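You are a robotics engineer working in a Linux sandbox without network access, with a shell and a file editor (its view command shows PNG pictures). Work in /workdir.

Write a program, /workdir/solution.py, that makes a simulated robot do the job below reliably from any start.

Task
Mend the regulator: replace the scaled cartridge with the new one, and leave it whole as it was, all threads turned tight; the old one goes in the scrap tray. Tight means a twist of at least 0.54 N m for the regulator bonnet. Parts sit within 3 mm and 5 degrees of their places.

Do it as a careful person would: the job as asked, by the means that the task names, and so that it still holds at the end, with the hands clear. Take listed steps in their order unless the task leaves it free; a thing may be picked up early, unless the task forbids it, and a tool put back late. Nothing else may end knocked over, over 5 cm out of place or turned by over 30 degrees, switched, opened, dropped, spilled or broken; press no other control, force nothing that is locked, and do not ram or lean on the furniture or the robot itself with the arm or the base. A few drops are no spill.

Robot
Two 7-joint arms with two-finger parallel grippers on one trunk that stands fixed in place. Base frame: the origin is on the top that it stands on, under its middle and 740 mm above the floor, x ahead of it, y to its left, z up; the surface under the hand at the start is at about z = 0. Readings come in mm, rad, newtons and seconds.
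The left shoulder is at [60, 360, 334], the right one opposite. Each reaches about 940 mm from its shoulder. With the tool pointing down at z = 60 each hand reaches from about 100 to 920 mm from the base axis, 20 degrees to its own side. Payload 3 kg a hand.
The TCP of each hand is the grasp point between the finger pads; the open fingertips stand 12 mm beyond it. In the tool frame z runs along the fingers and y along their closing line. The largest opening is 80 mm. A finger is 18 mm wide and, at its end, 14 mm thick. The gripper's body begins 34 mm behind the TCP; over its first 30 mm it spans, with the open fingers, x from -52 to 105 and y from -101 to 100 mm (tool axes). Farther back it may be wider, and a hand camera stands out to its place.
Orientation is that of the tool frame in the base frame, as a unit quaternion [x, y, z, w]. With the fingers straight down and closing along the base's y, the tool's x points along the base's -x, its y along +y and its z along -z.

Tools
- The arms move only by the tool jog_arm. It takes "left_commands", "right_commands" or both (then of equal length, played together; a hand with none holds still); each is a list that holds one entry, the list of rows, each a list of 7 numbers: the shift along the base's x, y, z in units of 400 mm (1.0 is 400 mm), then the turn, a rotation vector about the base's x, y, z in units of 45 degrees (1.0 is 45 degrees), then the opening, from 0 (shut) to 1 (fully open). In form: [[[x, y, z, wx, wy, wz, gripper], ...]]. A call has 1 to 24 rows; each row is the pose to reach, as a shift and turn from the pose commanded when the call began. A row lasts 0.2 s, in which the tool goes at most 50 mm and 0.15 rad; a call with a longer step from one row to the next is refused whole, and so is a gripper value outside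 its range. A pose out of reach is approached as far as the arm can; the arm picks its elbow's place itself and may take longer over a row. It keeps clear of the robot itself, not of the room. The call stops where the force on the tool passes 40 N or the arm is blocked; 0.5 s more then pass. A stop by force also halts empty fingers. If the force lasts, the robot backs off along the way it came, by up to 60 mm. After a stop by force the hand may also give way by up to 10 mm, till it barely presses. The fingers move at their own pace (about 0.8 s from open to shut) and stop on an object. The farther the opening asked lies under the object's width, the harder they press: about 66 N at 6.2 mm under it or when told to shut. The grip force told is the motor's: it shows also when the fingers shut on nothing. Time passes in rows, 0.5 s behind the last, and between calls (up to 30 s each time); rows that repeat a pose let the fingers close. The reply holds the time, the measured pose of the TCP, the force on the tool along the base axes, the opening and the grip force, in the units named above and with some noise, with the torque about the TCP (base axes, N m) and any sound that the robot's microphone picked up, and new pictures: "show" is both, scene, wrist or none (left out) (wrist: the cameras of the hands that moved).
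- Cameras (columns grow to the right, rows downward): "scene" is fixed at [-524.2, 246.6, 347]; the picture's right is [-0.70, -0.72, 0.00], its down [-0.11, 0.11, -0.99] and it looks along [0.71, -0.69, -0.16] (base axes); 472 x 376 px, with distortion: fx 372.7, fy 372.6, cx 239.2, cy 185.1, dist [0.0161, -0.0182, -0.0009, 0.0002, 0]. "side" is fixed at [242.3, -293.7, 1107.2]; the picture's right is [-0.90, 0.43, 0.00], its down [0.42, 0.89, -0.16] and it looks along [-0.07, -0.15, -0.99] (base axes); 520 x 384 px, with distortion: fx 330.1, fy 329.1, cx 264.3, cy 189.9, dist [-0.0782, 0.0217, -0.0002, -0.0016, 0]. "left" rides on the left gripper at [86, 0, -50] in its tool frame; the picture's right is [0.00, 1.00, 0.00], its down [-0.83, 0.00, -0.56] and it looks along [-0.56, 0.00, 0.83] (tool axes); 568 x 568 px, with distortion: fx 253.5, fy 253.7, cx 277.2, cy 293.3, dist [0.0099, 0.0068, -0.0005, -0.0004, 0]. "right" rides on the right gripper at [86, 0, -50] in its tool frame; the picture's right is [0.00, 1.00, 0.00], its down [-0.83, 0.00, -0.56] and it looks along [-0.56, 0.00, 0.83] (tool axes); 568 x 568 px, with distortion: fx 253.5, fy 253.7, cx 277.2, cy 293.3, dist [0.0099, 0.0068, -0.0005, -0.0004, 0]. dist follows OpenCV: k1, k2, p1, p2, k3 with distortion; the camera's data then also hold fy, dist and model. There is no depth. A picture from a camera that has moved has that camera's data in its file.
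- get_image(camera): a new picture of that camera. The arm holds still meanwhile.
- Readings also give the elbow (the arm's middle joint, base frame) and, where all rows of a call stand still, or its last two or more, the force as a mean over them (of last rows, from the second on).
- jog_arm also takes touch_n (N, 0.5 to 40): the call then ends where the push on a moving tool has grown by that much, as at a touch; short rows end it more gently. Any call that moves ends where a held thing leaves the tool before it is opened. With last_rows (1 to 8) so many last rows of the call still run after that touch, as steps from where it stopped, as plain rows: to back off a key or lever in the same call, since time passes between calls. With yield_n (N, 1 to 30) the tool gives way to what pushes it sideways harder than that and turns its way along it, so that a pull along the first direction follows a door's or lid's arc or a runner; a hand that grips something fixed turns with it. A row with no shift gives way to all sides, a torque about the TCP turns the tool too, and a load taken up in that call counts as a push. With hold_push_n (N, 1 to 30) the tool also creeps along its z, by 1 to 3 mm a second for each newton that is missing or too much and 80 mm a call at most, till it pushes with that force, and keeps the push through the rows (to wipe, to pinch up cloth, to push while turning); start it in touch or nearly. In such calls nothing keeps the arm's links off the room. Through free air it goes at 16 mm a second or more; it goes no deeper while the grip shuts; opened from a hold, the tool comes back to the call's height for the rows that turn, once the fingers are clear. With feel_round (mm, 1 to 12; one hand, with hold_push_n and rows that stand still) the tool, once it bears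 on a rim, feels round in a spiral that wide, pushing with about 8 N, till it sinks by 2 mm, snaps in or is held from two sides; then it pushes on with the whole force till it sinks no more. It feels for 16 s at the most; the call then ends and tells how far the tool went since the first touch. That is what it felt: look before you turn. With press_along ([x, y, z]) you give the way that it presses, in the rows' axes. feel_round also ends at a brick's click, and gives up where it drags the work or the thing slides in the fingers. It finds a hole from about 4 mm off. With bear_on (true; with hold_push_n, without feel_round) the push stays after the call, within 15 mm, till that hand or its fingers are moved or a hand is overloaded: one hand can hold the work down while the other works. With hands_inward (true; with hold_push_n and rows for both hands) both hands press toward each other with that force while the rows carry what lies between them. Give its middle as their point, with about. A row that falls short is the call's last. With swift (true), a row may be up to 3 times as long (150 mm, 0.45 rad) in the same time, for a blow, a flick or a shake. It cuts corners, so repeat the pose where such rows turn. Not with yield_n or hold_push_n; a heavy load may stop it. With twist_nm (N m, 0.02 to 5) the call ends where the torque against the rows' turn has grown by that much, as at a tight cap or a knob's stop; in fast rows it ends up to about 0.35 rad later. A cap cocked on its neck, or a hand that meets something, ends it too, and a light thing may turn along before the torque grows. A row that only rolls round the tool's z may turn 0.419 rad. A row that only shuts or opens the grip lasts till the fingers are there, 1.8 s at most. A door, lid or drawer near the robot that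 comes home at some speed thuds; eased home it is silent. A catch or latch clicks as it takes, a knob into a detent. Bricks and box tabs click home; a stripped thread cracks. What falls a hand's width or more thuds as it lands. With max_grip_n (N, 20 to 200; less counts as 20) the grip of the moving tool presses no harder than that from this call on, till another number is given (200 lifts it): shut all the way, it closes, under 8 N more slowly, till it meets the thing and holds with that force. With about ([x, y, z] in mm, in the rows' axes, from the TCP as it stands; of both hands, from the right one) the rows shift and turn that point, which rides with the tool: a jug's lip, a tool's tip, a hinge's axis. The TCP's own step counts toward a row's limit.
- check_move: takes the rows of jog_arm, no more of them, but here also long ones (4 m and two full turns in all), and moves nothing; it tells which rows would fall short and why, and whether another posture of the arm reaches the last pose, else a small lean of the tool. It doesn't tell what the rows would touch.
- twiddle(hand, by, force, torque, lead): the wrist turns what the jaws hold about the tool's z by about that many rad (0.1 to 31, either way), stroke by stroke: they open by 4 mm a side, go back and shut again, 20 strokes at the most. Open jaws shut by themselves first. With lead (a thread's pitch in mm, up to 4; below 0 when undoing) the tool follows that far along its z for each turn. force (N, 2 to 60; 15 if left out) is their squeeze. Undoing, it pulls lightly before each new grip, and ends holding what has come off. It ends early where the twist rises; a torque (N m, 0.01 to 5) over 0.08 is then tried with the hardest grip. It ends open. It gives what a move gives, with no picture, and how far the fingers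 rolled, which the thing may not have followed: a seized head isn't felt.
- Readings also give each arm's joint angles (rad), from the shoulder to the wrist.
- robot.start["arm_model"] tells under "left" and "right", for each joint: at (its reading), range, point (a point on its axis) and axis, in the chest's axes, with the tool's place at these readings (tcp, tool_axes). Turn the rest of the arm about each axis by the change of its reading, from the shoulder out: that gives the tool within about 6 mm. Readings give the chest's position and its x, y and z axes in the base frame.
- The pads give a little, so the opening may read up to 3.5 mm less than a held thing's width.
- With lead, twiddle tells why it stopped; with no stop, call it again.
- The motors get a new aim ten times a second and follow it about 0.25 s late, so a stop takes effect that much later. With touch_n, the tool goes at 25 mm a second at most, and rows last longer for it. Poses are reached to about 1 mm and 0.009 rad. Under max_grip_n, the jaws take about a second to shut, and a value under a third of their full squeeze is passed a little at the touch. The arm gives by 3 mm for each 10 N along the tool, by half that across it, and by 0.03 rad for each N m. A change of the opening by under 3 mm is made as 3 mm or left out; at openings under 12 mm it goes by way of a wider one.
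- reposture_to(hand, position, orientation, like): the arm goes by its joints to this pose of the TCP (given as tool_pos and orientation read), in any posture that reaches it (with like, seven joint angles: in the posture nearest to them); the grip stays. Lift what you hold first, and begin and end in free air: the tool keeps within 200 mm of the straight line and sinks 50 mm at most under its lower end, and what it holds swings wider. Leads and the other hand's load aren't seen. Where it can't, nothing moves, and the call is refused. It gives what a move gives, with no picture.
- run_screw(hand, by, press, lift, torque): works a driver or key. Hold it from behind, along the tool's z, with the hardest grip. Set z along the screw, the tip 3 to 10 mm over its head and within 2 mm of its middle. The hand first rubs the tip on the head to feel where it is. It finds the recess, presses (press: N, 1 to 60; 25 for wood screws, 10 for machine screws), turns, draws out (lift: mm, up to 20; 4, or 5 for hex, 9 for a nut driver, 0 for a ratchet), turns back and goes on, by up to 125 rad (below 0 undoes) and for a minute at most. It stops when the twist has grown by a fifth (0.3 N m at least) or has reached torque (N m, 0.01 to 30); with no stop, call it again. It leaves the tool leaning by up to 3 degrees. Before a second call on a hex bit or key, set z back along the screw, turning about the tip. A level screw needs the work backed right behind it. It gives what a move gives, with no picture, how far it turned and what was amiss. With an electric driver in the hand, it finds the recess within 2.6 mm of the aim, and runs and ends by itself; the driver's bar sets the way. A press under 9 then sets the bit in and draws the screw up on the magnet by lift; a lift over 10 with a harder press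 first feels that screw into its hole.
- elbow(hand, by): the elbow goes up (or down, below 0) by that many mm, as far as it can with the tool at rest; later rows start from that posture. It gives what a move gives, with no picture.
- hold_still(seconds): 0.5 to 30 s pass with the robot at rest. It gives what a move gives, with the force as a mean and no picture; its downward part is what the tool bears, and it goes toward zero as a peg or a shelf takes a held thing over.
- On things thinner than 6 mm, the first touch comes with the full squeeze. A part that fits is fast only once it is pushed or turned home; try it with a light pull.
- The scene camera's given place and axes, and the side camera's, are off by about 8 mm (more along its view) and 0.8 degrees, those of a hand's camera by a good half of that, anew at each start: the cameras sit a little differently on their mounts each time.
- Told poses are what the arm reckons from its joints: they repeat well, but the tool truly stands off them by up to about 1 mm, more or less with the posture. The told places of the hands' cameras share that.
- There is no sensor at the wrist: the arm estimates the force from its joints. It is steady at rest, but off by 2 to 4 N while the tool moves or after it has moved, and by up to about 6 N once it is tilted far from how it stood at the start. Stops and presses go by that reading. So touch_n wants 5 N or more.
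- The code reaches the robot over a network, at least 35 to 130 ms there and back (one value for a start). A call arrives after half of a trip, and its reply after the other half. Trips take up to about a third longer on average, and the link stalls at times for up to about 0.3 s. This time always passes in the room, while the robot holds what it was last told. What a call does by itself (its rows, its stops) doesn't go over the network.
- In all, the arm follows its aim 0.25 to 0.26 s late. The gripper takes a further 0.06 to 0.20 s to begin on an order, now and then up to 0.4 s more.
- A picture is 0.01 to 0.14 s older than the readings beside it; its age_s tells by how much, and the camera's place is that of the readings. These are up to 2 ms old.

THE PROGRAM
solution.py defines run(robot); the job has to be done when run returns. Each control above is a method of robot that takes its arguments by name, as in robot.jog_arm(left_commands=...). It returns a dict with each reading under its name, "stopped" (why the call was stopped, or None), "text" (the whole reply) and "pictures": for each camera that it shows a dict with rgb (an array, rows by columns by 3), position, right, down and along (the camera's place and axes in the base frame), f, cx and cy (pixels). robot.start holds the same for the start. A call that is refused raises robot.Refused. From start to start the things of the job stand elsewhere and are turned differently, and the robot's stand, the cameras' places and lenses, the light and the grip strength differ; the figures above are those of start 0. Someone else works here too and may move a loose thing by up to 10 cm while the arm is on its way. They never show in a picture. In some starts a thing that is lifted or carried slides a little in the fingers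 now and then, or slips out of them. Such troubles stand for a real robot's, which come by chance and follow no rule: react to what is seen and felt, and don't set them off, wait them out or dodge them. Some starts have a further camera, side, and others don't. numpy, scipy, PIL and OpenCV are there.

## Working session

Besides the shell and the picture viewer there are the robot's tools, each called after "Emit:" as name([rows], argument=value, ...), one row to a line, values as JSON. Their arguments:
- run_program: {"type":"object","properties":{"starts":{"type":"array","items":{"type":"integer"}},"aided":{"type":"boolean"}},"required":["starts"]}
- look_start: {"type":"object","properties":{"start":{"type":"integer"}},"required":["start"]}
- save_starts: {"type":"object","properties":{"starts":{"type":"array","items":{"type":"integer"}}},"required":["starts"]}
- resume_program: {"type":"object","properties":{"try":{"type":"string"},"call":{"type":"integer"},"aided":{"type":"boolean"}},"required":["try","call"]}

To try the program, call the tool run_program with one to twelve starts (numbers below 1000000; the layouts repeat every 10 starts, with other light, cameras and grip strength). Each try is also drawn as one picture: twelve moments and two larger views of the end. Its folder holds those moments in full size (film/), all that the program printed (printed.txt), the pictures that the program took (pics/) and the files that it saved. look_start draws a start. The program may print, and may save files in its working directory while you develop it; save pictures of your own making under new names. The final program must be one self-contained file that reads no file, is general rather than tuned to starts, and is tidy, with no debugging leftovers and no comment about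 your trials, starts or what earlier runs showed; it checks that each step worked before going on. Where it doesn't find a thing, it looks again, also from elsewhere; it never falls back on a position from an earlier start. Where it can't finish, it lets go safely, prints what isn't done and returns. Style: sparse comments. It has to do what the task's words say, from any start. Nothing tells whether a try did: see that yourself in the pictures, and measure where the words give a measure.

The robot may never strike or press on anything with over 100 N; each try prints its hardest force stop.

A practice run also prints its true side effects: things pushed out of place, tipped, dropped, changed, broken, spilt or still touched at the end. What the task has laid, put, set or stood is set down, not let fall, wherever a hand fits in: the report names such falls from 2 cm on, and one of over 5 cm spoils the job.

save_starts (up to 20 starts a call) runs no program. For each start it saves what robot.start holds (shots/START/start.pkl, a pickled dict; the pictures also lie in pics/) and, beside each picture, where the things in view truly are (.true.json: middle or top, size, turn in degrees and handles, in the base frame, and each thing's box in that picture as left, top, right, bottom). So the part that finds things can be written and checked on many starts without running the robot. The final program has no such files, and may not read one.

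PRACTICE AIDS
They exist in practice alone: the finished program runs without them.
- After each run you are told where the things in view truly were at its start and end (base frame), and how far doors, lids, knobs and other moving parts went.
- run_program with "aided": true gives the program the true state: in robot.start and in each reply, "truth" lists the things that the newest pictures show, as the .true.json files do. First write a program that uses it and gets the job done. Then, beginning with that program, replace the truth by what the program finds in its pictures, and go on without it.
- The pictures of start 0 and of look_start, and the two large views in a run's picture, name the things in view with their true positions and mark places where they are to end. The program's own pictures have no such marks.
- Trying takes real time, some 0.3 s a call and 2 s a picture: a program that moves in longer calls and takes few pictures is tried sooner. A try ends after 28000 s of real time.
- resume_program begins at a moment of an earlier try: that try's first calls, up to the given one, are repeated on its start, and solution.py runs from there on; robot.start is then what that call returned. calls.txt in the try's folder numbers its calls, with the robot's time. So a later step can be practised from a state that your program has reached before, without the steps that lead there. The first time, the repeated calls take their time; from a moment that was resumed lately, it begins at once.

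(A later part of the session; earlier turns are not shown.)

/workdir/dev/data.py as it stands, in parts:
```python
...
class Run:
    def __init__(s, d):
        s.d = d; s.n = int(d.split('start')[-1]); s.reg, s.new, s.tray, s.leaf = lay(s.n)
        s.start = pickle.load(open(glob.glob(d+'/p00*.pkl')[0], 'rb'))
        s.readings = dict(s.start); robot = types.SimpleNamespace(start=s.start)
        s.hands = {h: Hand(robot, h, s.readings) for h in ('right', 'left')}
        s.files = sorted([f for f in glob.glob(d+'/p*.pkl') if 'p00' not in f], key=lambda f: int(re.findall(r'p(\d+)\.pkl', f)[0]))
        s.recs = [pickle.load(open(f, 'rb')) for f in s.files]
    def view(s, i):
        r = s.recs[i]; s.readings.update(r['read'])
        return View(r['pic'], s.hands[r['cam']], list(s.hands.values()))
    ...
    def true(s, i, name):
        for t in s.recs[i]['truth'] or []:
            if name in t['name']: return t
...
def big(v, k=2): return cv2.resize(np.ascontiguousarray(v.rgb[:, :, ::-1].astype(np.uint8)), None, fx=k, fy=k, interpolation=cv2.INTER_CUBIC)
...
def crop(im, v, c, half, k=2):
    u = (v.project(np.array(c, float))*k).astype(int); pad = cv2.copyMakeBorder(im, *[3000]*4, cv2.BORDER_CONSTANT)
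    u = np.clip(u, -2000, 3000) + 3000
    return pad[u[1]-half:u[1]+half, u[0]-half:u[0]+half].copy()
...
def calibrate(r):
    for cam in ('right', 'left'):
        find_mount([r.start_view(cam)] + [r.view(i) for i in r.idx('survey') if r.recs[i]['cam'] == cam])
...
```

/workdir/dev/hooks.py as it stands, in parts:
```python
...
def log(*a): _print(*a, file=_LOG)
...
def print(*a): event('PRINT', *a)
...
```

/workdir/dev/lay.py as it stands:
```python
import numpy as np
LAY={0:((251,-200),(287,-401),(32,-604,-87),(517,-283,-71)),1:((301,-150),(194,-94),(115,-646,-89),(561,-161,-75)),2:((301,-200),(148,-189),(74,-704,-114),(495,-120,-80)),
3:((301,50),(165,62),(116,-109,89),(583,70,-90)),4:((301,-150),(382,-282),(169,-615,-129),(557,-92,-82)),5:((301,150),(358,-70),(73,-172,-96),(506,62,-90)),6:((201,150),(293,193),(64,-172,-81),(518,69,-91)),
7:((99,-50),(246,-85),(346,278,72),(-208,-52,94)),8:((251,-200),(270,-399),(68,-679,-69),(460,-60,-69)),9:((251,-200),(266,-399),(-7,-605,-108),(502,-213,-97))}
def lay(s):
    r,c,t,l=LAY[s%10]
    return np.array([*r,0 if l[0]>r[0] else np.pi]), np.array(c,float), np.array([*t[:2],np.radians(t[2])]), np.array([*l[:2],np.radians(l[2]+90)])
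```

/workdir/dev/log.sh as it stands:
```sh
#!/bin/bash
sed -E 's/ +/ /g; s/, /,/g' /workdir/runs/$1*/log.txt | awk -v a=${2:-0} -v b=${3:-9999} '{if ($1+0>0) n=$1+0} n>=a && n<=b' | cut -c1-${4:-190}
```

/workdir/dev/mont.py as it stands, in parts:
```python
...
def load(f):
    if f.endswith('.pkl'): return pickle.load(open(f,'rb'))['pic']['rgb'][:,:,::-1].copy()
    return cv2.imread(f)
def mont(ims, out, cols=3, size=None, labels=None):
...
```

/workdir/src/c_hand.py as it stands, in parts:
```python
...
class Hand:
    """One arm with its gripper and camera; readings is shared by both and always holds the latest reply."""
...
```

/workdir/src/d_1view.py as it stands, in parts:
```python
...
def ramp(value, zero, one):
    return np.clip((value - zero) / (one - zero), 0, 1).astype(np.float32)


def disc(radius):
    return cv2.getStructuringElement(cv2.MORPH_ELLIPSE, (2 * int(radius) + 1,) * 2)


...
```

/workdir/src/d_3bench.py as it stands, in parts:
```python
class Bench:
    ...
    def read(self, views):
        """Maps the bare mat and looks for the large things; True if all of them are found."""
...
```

```bash
cd /workdir; cat dev/mont.py; cat > /tmp/v1.py <<'E'
exec(open('/workdir/dev/data.py').read())
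ims=[]
for d,ids in (('014_start43',(13,14,15,20)),('014_start25',(16,17,18,22))):
    r=Run.__new__(Run); d='/workdir/runs/'+d
    r.d=d; r.start=pickle.load(open(d+'/p00.pkl','rb')); r.readings=dict(r.start); robot=types.SimpleNamespace(start=r.start)
    r.hands={h: Hand(robot,h,r.readings) for h in ('right','left')}
    r.recs=[pickle.load(open(d+'/p%02d.pkl'%i,'rb')) for i in range(1,26)]
    calibrate(r)
    for i in ids:
        v=r.view(i); c=r.true(i,'spring')['centre']
        ims.append(crop(big(v,5),v,c,130,5))
    for i in ids:
        v=r.view(i); c=r.true(i,'spring')['centre']
        im=cv2.resize(np.uint8(np.dstack([v.layers['thing']]*3)*255),None,fx=5,fy=5,interpolation=cv2.INTER_NEAREST)
        ims.append(crop(im,v,c,130,5))
cv2.imwrite('/workdir/view/a.png',np.vstack([np.hstack(ims[i:i+4]) for i in range(0,16,4)]))
E
python3 /tmp/v1.py
```

```text
import sys, cv2, numpy as np, pickle, os
def load(f):
    if f.endswith('.pkl'): return pickle.load(open(f,'rb'))['pic']['rgb'][:,:,::-1].copy()
    return cv2.imread(f)
def mont(ims, out, cols=3, size=None, labels=None):
    hs=max(i.shape[0] for i in ims); ws=max(i.shape[1] for i in ims)
    cells=[]
    for k,i in enumerate(ims):
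        c=np.zeros((hs,ws,3),np.uint8); c[:i.shape[0],:i.shape[1]]=i
        if size: c=cv2.resize(c,(size,int(size*hs/ws)),interpolation=cv2.INTER_CUBIC if size>ws else cv2.INTER_AREA)
        if labels: cv2.putText(c,labels[k],(3,16),0,0.55,(0,255,255),1,cv2.LINE_AA)
        cells.append(c)
    while len(cells)%cols: cells.append(np.zeros_like(cells[0]))
    cv2.imwrite(out,np.vstack([np.hstack(cells[i:i+cols]) for i in range(0,len(cells),cols)]))
if __name__=='__main__':
    out,cols,size=sys.argv[1],int(sys.argv[2]),int(sys.argv[3]); fs=sys.argv[4:]
    mont([load(f) for f in fs],out,cols,size or None,['/'.join(f.split('/')[-3:]).replace('/pics','')[-34:] for f in fs])
```

View /workdir/view/a.png

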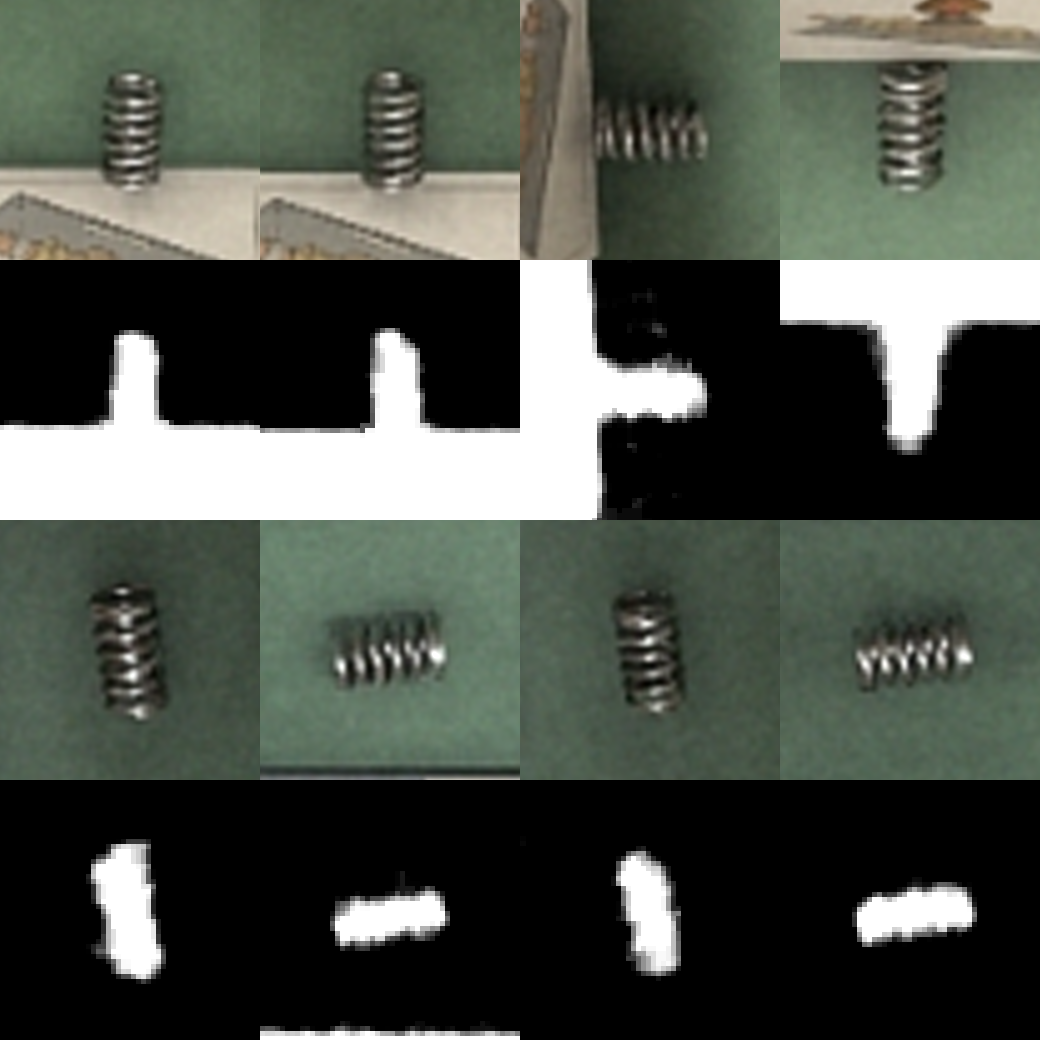

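```bash
cd /workdir; dev/log.sh 014_start54 126 146 200 | grep -v 'visit>travel l\|visit>travel r' | head -90; dev/log.sh 014_start57 128 150 200
```

```text
126 fetch>pick>approach>descend>go l t298 [381.5,-282.9,76.1] y146.8 F [-0.1,-0.2,-0.3] T 0.16 g 38.4 
127 fit>fetch>pick>approach>feel l t300 [381.8,-282.7,53.2] y146.8 F [0.6,0.2,-1.0] T 0.24 g 38.4 
128 fit_new>fit>fetch>pick>grip l t301 [381.8,-282.7,53.3] y146.8 F [0.4,0.1,-0.9] T 0.23 g 14.8 [tridge [-0. -1. 25.] t0] 
129 fit>fetch>pick>rise>go l t303 [382.0,-282.3,215.3] y146.9 F [1.4,-0.7,-1.6] T -0.01 g 14.8 [tridge [-0. -0. 25.] t0] 
!! 130 fit_new>fit>visit>travel stopped (left hand): the held thing left the tool; the commanded pose is now the measured one
!! 130 fit_new>fit>visit>travel ['heard: thud']
!! 130 TROUBLE the new cartridge slipped out of the fingers
 # station l [ 219.5 -241.1 400. ] yaw 0.00 lean 0.00 sweep 0.0 room 58
!! 131 MOVED new cartridge [458.0,-305.0,18.0] [ 412. -417. 18.] 80
135 fit_new>fit>recall>find PIC p12 
 # find_part new cartridge 0.36 [ 386.5 -414.1 3.14 0.15] true [412.0,-417.0,18.0] 80 53.0
 # station l [ 256.5 -414.1 400. ] yaw 0.00 lean 0.00 sweep 0.0 room -inf
 # station r [ 256.5 -414.1 400. ] yaw 0.00 lean 0.00 sweep 0.0 room 69
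136 recall>find>visit>retire>travel l t317 cpu1.4 [472.3,-24.8,432.6] y-21.8 F [1.1,0.1,-0.2] T 0.15 g 0.0 dev 0.02 
137 recall>find>visit>retire>travel l t319 [555.3,273.9,458.2] y-44.2 F [-0.4,0.0,0.0] T 0.13 g 0.0 dev 0.01 
138 recall>find>visit>retire>travel l t321 [464.3,539.7,462.7] y-66.6 F [0.1,0.3,-0.9] T -0.02 g 0.0 dev 0.00 
139 recall>find>visit>retire>travel l t323 [270.1,688.8,440.5] y-91.0 F [0.8,-0.4,-1.0] T 0.1 g 0.0 dev 0.01 
143 fit_new>fit>recall>find PIC p13 
 # station r [ 386.5 -544.1 400. ] yaw 1.57 lean 0.00 sweep 0.0 room 112
146 fit_new>fit>recall>find PIC p14 
 # find_part new cartridge 0.49 [ 388.5 -422.1 3.27 0.15] true [412.0,-417.0,18.0] 80 53.0
 # station l [ 387.2 -422.27 22.2 ] yaw 0.00 lean -0.30 sweep 0.0 room -inf
 # station r [ 387.2 -422.27 22.2 ] yaw 6.41 lean -0.30 sweep 0.0 room -13
 # station l [ 385.6 -422.47 22.44] yaw 0.00 lean 0.70 sweep 0.0 room -inf
 # station r [ 385.6 -422.47 22.44] yaw 3.27 lean 0.70 sweep 0.0 room -13
 # station l [ 386.12 -422.41 22.36] yaw 0.00 lean 0.50 sweep 0.0 room -inf
 # station r [ 386.12 -422.41 22.36] yaw 3.27 lean 0.50 sweep 0.0 room -13
 # station l [ 388.5 -422.1 22. ] yaw 0.00 lean 0.00 sweep 0.0 room -inf
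 # station r [ 388.5 -422.1 22. ] yaw 6.41 lean 0.00 sweep 0.0 room -13
 # station l [ 388.5 -422.1 22. ] yaw 0.00 lean 0.00 sweep 0.0 room -inf
 # station r [ 388.5 -422.1 22. ] yaw 3.27 lean 0.00 sweep 0.0 room -13
 # station l [ 419.39 -418.11 17.29] yaw 0.00 lean 0.00 sweep 0.0 room -inf
 # station r [ 419.39 -418.11 17.29] yaw 3.27 lean 0.00 sweep 0.0 room -9
 # station l [ 419.39 -418.11 17.29] yaw 0.00 lean 0.00 sweep 0.0 room -inf
 # station r [ 419.39 -418.11 17.29] yaw 6.41 lean 0.00 sweep 0.0 room -9
 # station l [ 413.51 -418.87 18.19] yaw 0.00 lean 0.00 sweep 0.0 room -inf
 # station r [ 413.51 -418.87 18.19] yaw 4.84 lean 0.00 sweep 0.0 room -13
 # station l [ 413.51 -418.87 18.19] yaw 0.00 lean 0.00 sweep 0.0 room -inf
 # station r [ 413.51 -418.87 18.19] yaw 7.98 lean 0.00 sweep 0.0 room -13
 # station l [ 419.39 -418.11 17.29] yaw 0.00 lean 0.40 sweep 0.0 room -inf
 # station r [ 419.39 -418.11 17.29] yaw 3.27 lean 0.40 sweep 0.0 room -9
 # station l [ 419.39 -418.11 17.29] yaw 0.00 lean 0.40 sweep 0.0 room -inf
 # station r [ 419.39 -418.11 17.29] yaw 6.41 lean 0.40 sweep 0.0 room -9
 # station l [ 413.51 -418.87 18.19] yaw 0.00 lean 0.40 sweep 0.0 room -inf
 # station r [ 413.51 -418.87 18.19] yaw 4.84 lean 0.40 sweep 0.0 room -13
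 # station l [ 413.51 -418.87 18.19] yaw 7.98 lean 0.40 sweep 0.0 room -13
 # station r [ 413.51 -418.87 18.19] yaw 7.98 lean 0.40 sweep 0.0 room -13
 # station l [ 419.39 -418.11 17.29] yaw 0.00 lean 0.75 sweep 0.0 room -inf
 # station r [ 419.39 -418.11 17.29] yaw 3.27 lean 0.75 sweep 0.0 room -13
 # station l [ 419.39 -418.11 17.29] yaw 0.00 lean 0.75 sweep 0.0 room -inf
 # station r [ 419.39 -418.11 17.29] yaw 6.41 lean 0.75 sweep 0.0 room -9
 # station l [ 413.51 -418.87 18.19] yaw 0.00 lean 0.75 sweep 0.0 room -inf
 # station r [ 413.51 -418.87 18.19] yaw 4.84 lean 0.75 sweep 0.0 room -13
 # station l [ 413.51 -418.87 18.19] yaw 7.98 lean 0.75 sweep 0.0 room -13
 # station r [ 413.51 -418.87 18.19] yaw 7.98 lean 0.75 sweep 0.0 room -13
!! 146 TROUBLE the new cartridge is out of clear reach
 # station r [ 258.5 -422.1 400. ] yaw 0.00 lean 0.00 sweep 0.0 room 70
128 rap_old>fetch>pick>approach>visit>travel l t268 [99.2,-50.4,215.3] y-52.7 F [-1.1,-1.6,0.5] T -0.11 g 38.4 dev 0.03 
129 fetch>pick>approach>descend>go l t272 [99.1,-49.9,116.2] y-52.7 F [-0.3,-0.5,1.8] T -0.03 g 38.4 
130 scrap_old>fetch>pick>approach>feel l t274 [99.3,-50.0,93.3] y-52.7 F [-1.1,-1.0,-0.7] T -0.15 g 38.4 
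131 scrap_old>fetch>pick>grip l t276 [99.3,-50.1,93.3] y-52.6 F [-1.4,-1.4,-0.2] T -0.1 g 14.5 
132 scrap_old>fetch>pick l t280 [98.6,-49.8,133.6] y-52.8 F [-0.1,-1.0,-0.5] T -0.12 g 14.5 
133 scrap_old>fetch>pick>rise>go l t281 [99.3,-50.1,215.2] y-52.8 F [0.1,1.7,0.2] T -0.03 g 14.5 
134 scrap_old>visit>travel l t284 [213.6,-12.3,189.1] y-24.6 F [-0.7,-0.9,0.4] T -0.1 g 14.5 dev 0.03 
135 scrap_old>visit>travel l t285 [319.0,147.0,179.1] y-19.4 F [-1.0,-2.0,-1.5] T -0.22 g 14.5 dev 0.01 
136 scrap_old>visit>travel l t287 [347.5,275.8,215.3] y-11.4 F [0.6,-1.1,0.7] T -0.17 g 14.5 dev 0.02 
137 scrap_old PIC p09 
 # see_tray None [344. 276. 2.83]
138 scrap_old>set_down>descend>go l t294 [348.0,276.1,77.7] y-11.4 F [-1.0,1.1,0.4] T -0.05 g 14.5 [tridge [-7. -0. 27.] t0] 
139 scrap_old>set_down>feel l t299 [347.5,275.9,59.8] y-11.4 F [0.4,-1.1,-0.2] T -0.01 g 14.5 [tridge [-7. 0. 26.] t0] 
!! 140 scrap_old>set_down>feel stopped in row 4 (left hand): the force on the tool passed its limit at 40 N (the readings are from after the stop); the commanded
140 scrap_old>set_down>feel l t300 [347.9,276.1,59.3] y-11.5 F [0.6,0.3,-0.8] T -0.1 g 14.5 [tridge [-6. -0. 27.] t0] STOP
!! 141 set_down>release>open_for stopped in row 1 (left hand): the force on the tool passed its limit at 40 N (the readings are from after the stop); the commanded
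141 scrap_old>set_down>release>open_for l t301 [347.6,276.0,59.3] y-11.4 F [0.3,-0.8,0.1] T -0.04 g 24.6 STOP
142 scrap_old>rise>go l t302 [347.9,275.3,215.4] y-11.4 F [0.9,-0.6,-0.4] T -0.11 g 38.6 
 # station l [252. -87. 53.5] yaw -2.58 lean 0.00 sweep 0.0 room 60
 # station l [ 98.97 -50.09 91.5 ] yaw 2.18 lean 0.00 sweep 0.0 room 19
 # station r [252. -87. 53.5] yaw 2.68 lean 0.00 sweep 0.0 room 41
 # station r [ 98.97 -50.09 91.5 ] yaw 2.57 lean 0.00 sweep 0.0 room 13
 # station l [252. -87. 55.35] yaw -0.75 lean 0.25 sweep 0.0 room 65
 # station l [ 98.97 -50.09 91.5 ] yaw 0.10 lean 0.25 sweep 0.0 room 25
143 fit_new>fit>fetch>pick>approach>open_for l t307 cpu3.7 [348.0,275.4,215.2] y-11.4 F [0.9,-0.7,-0.3] T -0.1 g 38.6 
144 fit>fetch>pick>approach>visit>travel l t309 [350.4,99.5,216.3] y-28.4 F [0.3,0.0,-0.3] T -0.01 g 38.6 dev 0.01 
145 fit>fetch>pick>approach>visit>travel l t311 [252.3,-86.8,215.1] y-43.0 F [1.1,2.1,0.6] T 0.01 g 38.6 dev 0.05 
146 fit_new>fit>fetch>pick>approach PIC p10 
 # find_part new cartridge 1.00 [246. -87. 0. 1.57] true [246.0,-85.0,28.0] 0 -39.0
 # trace [246.55 -86.65 0. ] 1.00
147 fetch>pick>approach>descend>go l t318 [246.6,-86.7,96.2] y-43.0 F [0.5,-1.9,0.0] T -0.08 g 38.6 
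148 fit_new>fit>fetch>pick>approach PIC p11 
 # find_part new cartridge 0.80 [246.55 -85.65 0. 1.57] true [246.0,-85.0,28.0] 0 -39.0
 # trace [246.56 -85.86 0. ] 0.96
149 fetch>pick>approach>descend>go l t320 [246.6,-85.9,77.7] y-43.0 F [-0.4,-1.1,0.6] T -0.08 g 38.6 
150 fit>fetch>pick>approach>feel l t322 [246.4,-86.0,55.6] y-43.0 F [-1.8,-0.6,0.1] T -0.04 g 38.6 
```

```bash
cd /workdir; python3 dev/mont.py view/a.png 2 568 runs/014_start54/p11.pkl runs/014_start54/p12.pkl runs/014_start54/p13.pkl runs/014_start54/p14.pkl
```

```text
(no output)
```

View /workdir/view/a.png

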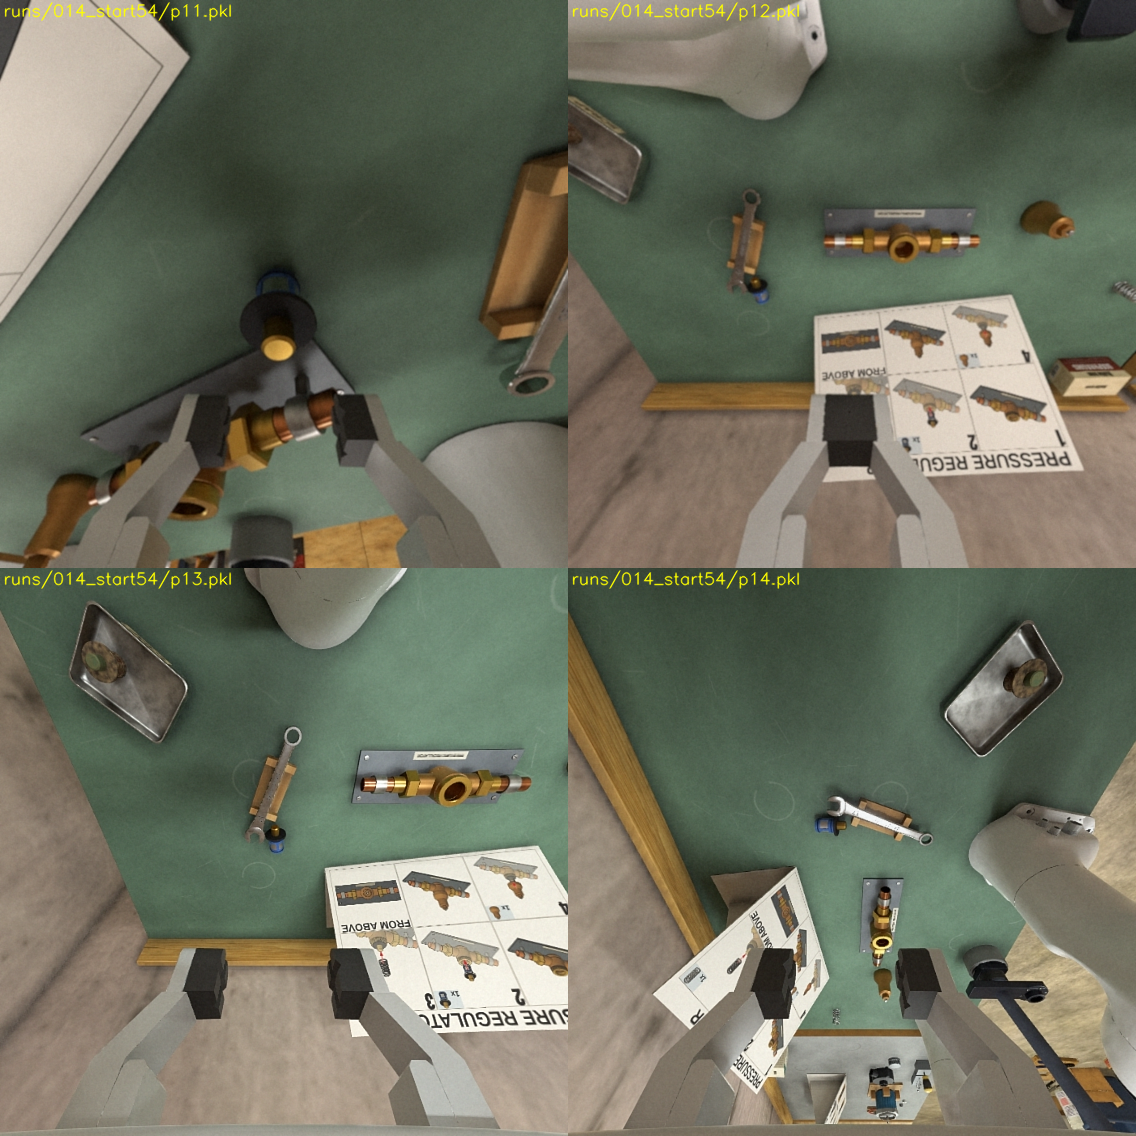

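```bash
cd /workdir; cp -r src /tmp/src_014; cat /tmp/ed1.py; python3 - <<'E'
import re
s=open('/workdir/dev/data.py').read()
s=s.replace("def __init__(s, d):","def __init__(s, d, most=60):").replace("for f in s.files]","for f in s.files[:most]]")
open('/workdir/dev/data.py','w').write(s)
E
cat > /tmp/v2.py <<'E'
exec(open('/workdir/dev/data.py').read())
ims=[]
for d,i in (('014_start43',13),('014_start25',17),('014_start25',12),('014_start54',13)):
    r=Run('/workdir/runs/'+d); calibrate(r)
    v=r.view(i)
    light=np.log(cv2.GaussianBlur(v.rgb.mean(2),(0,0),0.6)+25)
    k=disc(1+2.5*v.scale)
    w=cv2.morphologyEx(light,cv2.MORPH_CLOSE,k)-cv2.morphologyEx(light,cv2.MORPH_OPEN,k)
    print(v.scale,np.percentile(w[v.layers['mat']>0.9],[50,90,99,99.9]))
    ims+= [big(v,1),np.uint8(np.dstack([v.layers['thing'],ramp(w,0.15,0.4),ramp(w,0.15,0.4)])*255)]
mont(ims,'/workdir/view/a.png',4,480)
E
python3 /tmp/v2.py
```

```text
import re
def sub(f, a, b, n=1):
    s=open(f).read(); assert s.count(a)>=1, (f,a); assert n!=1 or s.count(a)==1, (f,a,s.count(a)); open(f,'w').write(s.replace(a,b))
A,B,C,D1,D2,D3,J=['/workdir/src/'+x for x in 'a_head.py b_plan.py c_hand.py d_1view.py d_2things.py d_3bench.py e_job.py'.split()]
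def between(f,a,b,new):
    s=open(f).read(); i=s.index(a); j=s.index(b,i) if b else len(s); open(f,'w').write(s[:i]+new+s[j:])
0.5621291278675782 [0.02 0.03 0.05 0.13]
0.5629029398645298 [0.02 0.04 0.08 0.26]
1.947002960580121 [0.02 0.03 0.08 0.64]
0.5637230328235593 [0.02 0.03 0.06 0.17]
```

View /workdir/view/a.png

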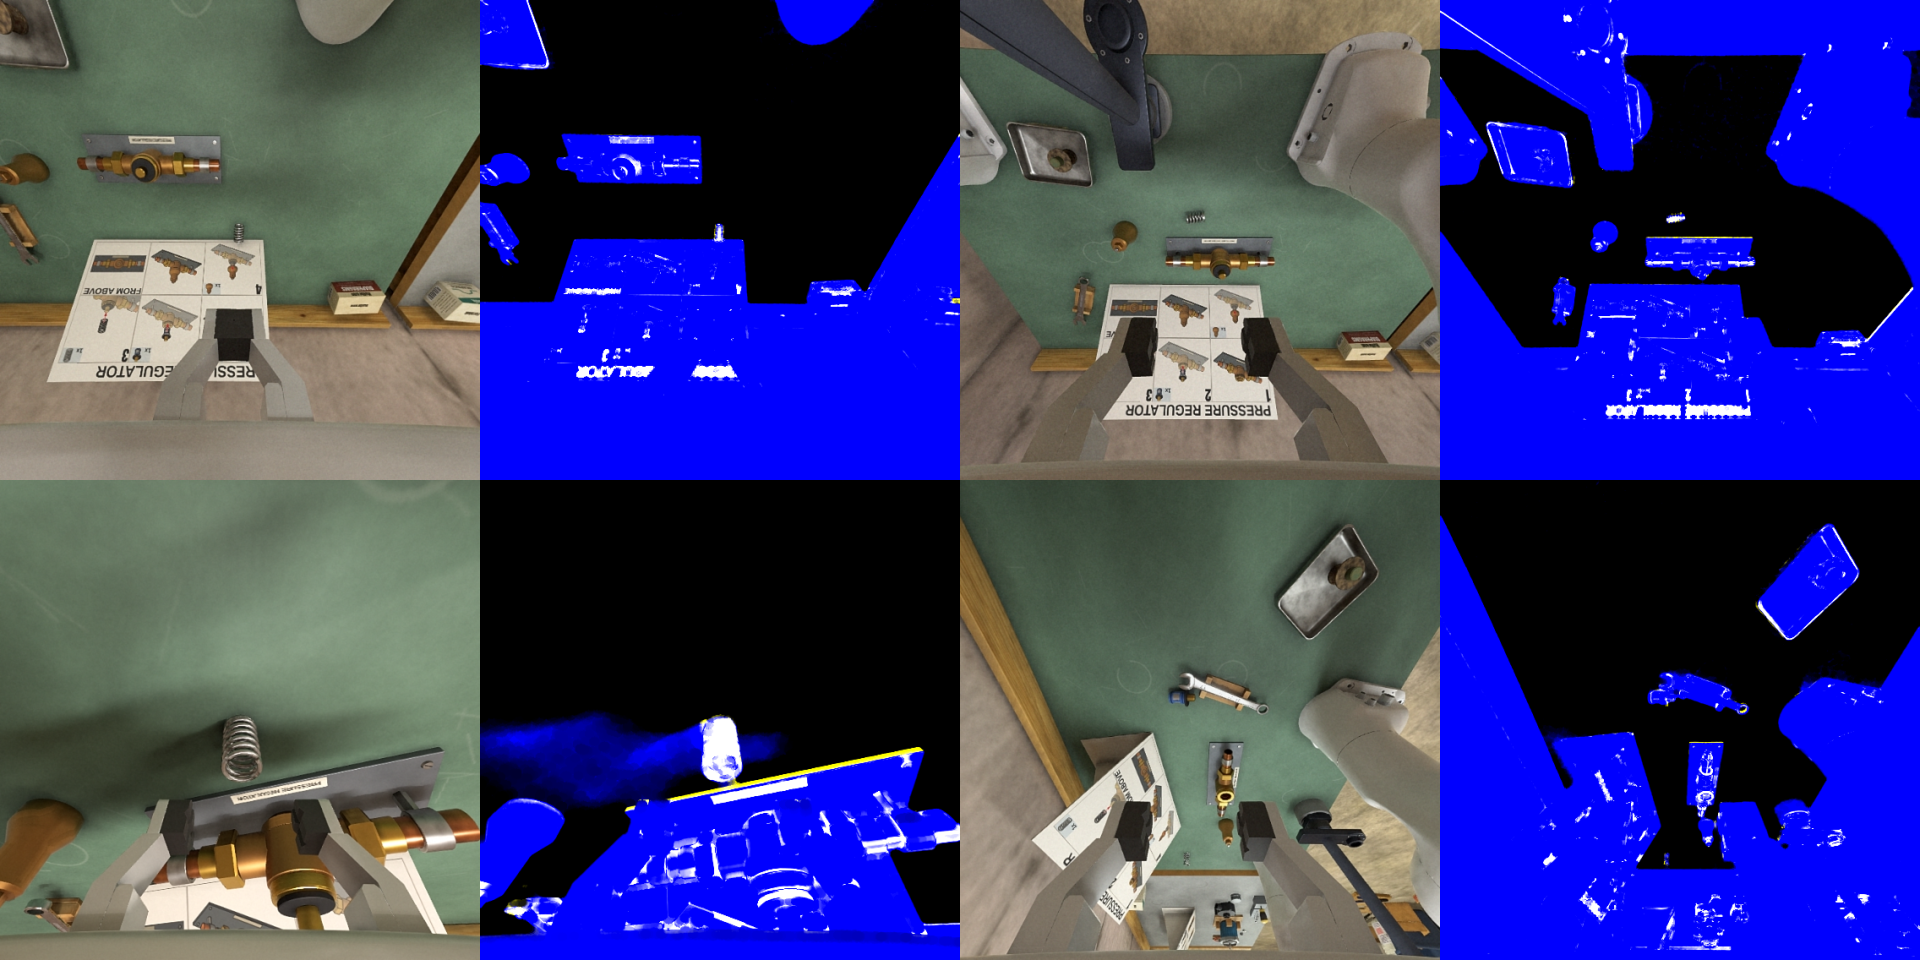

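```bash
cd /workdir; ls runs | cut -c1-3 | uniq -c | tr '\n' ' '; for f in $(grep -l 'left the tool' runs/*/log.txt runs/*/printed.txt 2>/dev/null); do echo $f; grep -A3 -m1 'left the tool' $f | grep -v 'heard\|left the tool' | sed -E 's/ +/ /g' | cut -c1-120 | head -2; done; python3 - <<'E'
import pickle
p=pickle.load(open('/workdir/runs/014_start54/p14.pkl','rb'))
for t in p['truth']: print(t)
E
```

```text
      1 002       1 003       1 004       1 005       1 006       1 007       1 008       1 009       9 010      12 011      12 012      12 013      12 014 runs/011_start25/log.txt
132 fit_new>visit>travel r t252 [354.8, -27.2, 218.3] y-5.0 F [-0.4, 0.9, 3.0] T -0.06 g 0.0 dev 0.40 STOP
Traceback (most recent call last):
runs/012_start25/log.txt
79 take_spring_out>pick>rise>go r t177 [300.6, 149.6, 214.8] y-135.8 F [-1.4, 2.2, 0.1] T -0.1 g 0.0 STOP
!! 79 TROUBLE the spring slipped out of the fingers
runs/012_start40/log.txt
63 take_bonnet_off>unscrew>rise>go l t147 [251.5, -200.1, 214.9] y-140.5 F [1.2, 0.7, -0.8] T 0.05 g 0.0 STOP
!! 63 TROUBLE the bonnet slipped out of the fingers
runs/012_start43/log.txt
999 fit>visit>travel r t1317 [475.8, -311.1, 221.2] y159.5 F [-1.0, -0.6, -0.4] T 0.01 g 0.0 dev 0.13 STOP
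!! 999 TROUBLE the new cartridge slipped out of the fingers
runs/012_start49/log.txt
378 fit>visit>travel r t562 [462.2, -545.8, 312.9] y-57.3 F [-1.7, 1.2, 1.7] T 0.23 g 0.0 dev 0.09 STOP
!! 378 TROUBLE the new cartridge slipped out of the fingers
runs/013_start40/log.txt
188 fit>fetch>pick>rise>go l t421 [384.9, 155.1, 195.7] y36.4 F [1.6, 1.7, -1.1] T -0.32 g 0.0 STOP
!! 188 TROUBLE the bonnet slipped out of the fingers
runs/013_start43/log.txt
98 scrap_old>visit>travel l t232 [358.7, 53.7, 308.5] y105.7 F [2.9, -0.2, -0.9] T -0.05 g 0.0 dev 0.03 STOP
!! 98 TROUBLE the old cartridge slipped out of the fingers
runs/014_start25/log.txt
158 fit>fetch>pick>rise>go r t385 [192.0, 135.1, 150.9] y-17.0 F [0.0, 2.3, 1.7] T -0.27 g 0.0 STOP
!! 158 TROUBLE the spring slipped out of the fingers
runs/014_start43/log.txt
158 fit>visit>travel l t381 [419.1, 208.1, 216.3] y113.4 F [1.7, -1.9, -1.8] T 0.1 g 0.0 dev 0.10 STOP
!! 158 TROUBLE the spring slipped out of the fingers
runs/014_start54/log.txt
130 fit_new>fit>visit>travel l t304 [349.5, -241.1, 221.9] y146.4 F [0.3, -0.1, -0.5] T 0.07 g 0.0 dev 0.08 STOP
!! 130 TROUBLE the new cartridge slipped out of the fingers
runs/014_start59/log.txt
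132 fit>fetch>pick>rise>go l t312 [265.9, -398.3, 215.3] y63.8 F [1.3, 0.6, -0.3] T -0.12 g 0.0 STOP
!! 132 TROUBLE the new cartridge slipped out of the fingers
runs/011_start25/printed.txt
EXC Lost('the new cartridge slipped out of the fingers') ['visit', 'travel', '<genexpr>', 'step', 'call']
runs/013_start40/printed.txt
188 TROUBLE the bonnet slipped out of the fingers
END t599 calls 269 cpu 33
runs/014_start59/printed.txt
132 TROUBLE the new cartridge slipped out of the fingers
133 MOVED new cartridge [305.0, -389.0, 25.0] [ 289. -394. 18.] 80
{'name': 'new cartridge', 'centre': [412.0, -417.0, 18.0], 'size': [40.0, 40.0, 56.0], 'yaw': 53.0, 'tilt': 80, 'foot_top_z': [-10.0, 46.0]}
{'name': 'regulator spring', 'centre': [416.0, 312.0, 21.0], 'size': [24.0, 24.0, 42.0], 'yaw': 44.0, 'tilt': 0, 'foot_top_z': [0.0, 42.0]}
{'name': 'regulator bonnet', 'centre': [272.0, 89.0, 41.0], 'size': [54.0, 54.0, 82.0], 'yaw': 49.0, 'tilt': 0, 'foot_top_z': [0.0, 82.0]}
{'name': 'scaled cartridge', 'centre': [151.0, -635.0, 32.0], 'size': [40.0, 40.0, 56.0], 'yaw': 65.0, 'tilt': 0, 'foot_top_z': [4.0, 60.0]}
{'name': 'scrap tray', 'top': [169.0, -615.0, 4.0], 'size': [120.0, 90.0], 'yaw': -129.0}
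{'name': 'bonnet spanner', 'centre': [319.0, -425.0, 22.0], 'size': [213.0, 38.0, 10.0], 'yaw': -21.0, 'tilt': 2, 'foot_top_z': [17.0, 28.0], 'handles': [[320.0, -426.0, 22.0]]}
{'name': 'tool rest', 'centre': [320.0, -425.0, 10.0], 'size': [102.0, 50.0, 20.0], 'yaw': -20.0, 'tilt': 0, 'foot_top_z': [0.0, 20.0]}
{'name': 'inlet strainer', 'centre': [166.0, 750.0, 12.0], 'size': [52.0, 52.0, 24.0], 'yaw': -90.0, 'tilt': 0, 'foot_top_z': [0.0, 24.0]}
```

```bash
cd /workdir; cat /tmp/c7.py; cat /tmp/c8.py; cat dev/lay.py
```

```text
import sys; sys.path.insert(0,'/workdir/dev')
from data import *
r=Run('/workdir/runs/013_start43'); b=rebuild(r)
b.take(OLD); b.put(BONNET,Place(np.array([319,-200.]),0,UPRIGHT,56)); b.put(SPRING,Place(np.array([416,504.]),0,UPRIGHT,33))
V=[r.view(i) for i in range(8,len(r.recs))]
for v in V:
    t=time.time(); print(b.seek(OLD,[v],np.array([300,50.]),800,OLD.stances),time.time()-t)
for a,c in zip(V,V[1:]): print(b.seek(OLD,[a,c],np.array([460,70.]),80,OLD.stances))
v=V[0]; cv2.imwrite('view/a.png',np.hstack([big(v,1.4),cv2.resize(np.uint8(255*np.dstack([v.layers['unknown']*v.clear,v.layers['ground']*v.clear,v.layers['unknown']*v.clear])),None,fx=1.4,fy=1.4)]))
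import sys; sys.path.insert(0,'/workdir/dev')
from data import *
for r in runs('013*'):
    b=rebuild(r); cl=b.fixed.pop('clutter'); b.take(NEW)
    S=[b.seek(NEW,[v],b.regulator,800,NEW.stances[:1]) for v in b.V]
    T=[s for s,p in S if p and norm(p.xy-r.new)<20]; F=[s for s,p in S if p and norm(p.xy-r.new)>20]
    out='T %s F %s'%(np.array(T),np.array(F)); b.fixed['clutter']=cl
    for i in r.idx('approach'):
        w=r.recs[i]['who']; part,nm=(NEW,'new') if 'fit_new' in w else (BONNET,'bonnet') if 'screw_on' in w else (SPRING,'spring')
        if 'scrap' in w: continue
        for p in (OLD,SPRING,BONNET): b.take(p)
        t=r.true(i,nm if nm!='bonnet' else 'regulator bonnet')
        if not t: continue
        v=r.view(i); s,p=b.seek(part,[v],np.array(t['centre'][:2]),136,part.stances[:1])
        out+=' | %s %.2f %.0f'%(nm[0],s,norm(p.xy-t['centre'][:2]) if p else -1)
    print(r.n,out,flush=True)
import numpy as np
LAY={0:((251,-200),(287,-401),(32,-604,-87),(517,-283,-71)),1:((301,-150),(194,-94),(115,-646,-89),(561,-161,-75)),2:((301,-200),(148,-189),(74,-704,-114),(495,-120,-80)),
3:((301,50),(165,62),(116,-109,89),(583,70,-90)),4:((301,-150),(382,-282),(169,-615,-129),(557,-92,-82)),5:((301,150),(358,-70),(73,-172,-96),(506,62,-90)),6:((201,150),(293,193),(64,-172,-81),(518,69,-91)),
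7:((99,-50),(246,-85),(346,278,72),(-208,-52,94)),8:((251,-200),(270,-399),(68,-679,-69),(460,-60,-69)),9:((251,-200),(266,-399),(-7,-605,-108),(502,-213,-97))}
def lay(s):
    r,c,t,l=LAY[s%10]
    return np.array([*r,0 if l[0]>r[0] else np.pi]), np.array(c,float), np.array([*t[:2],np.radians(t[2])]), np.array([*l[:2],np.radians(l[2]+90)])
```

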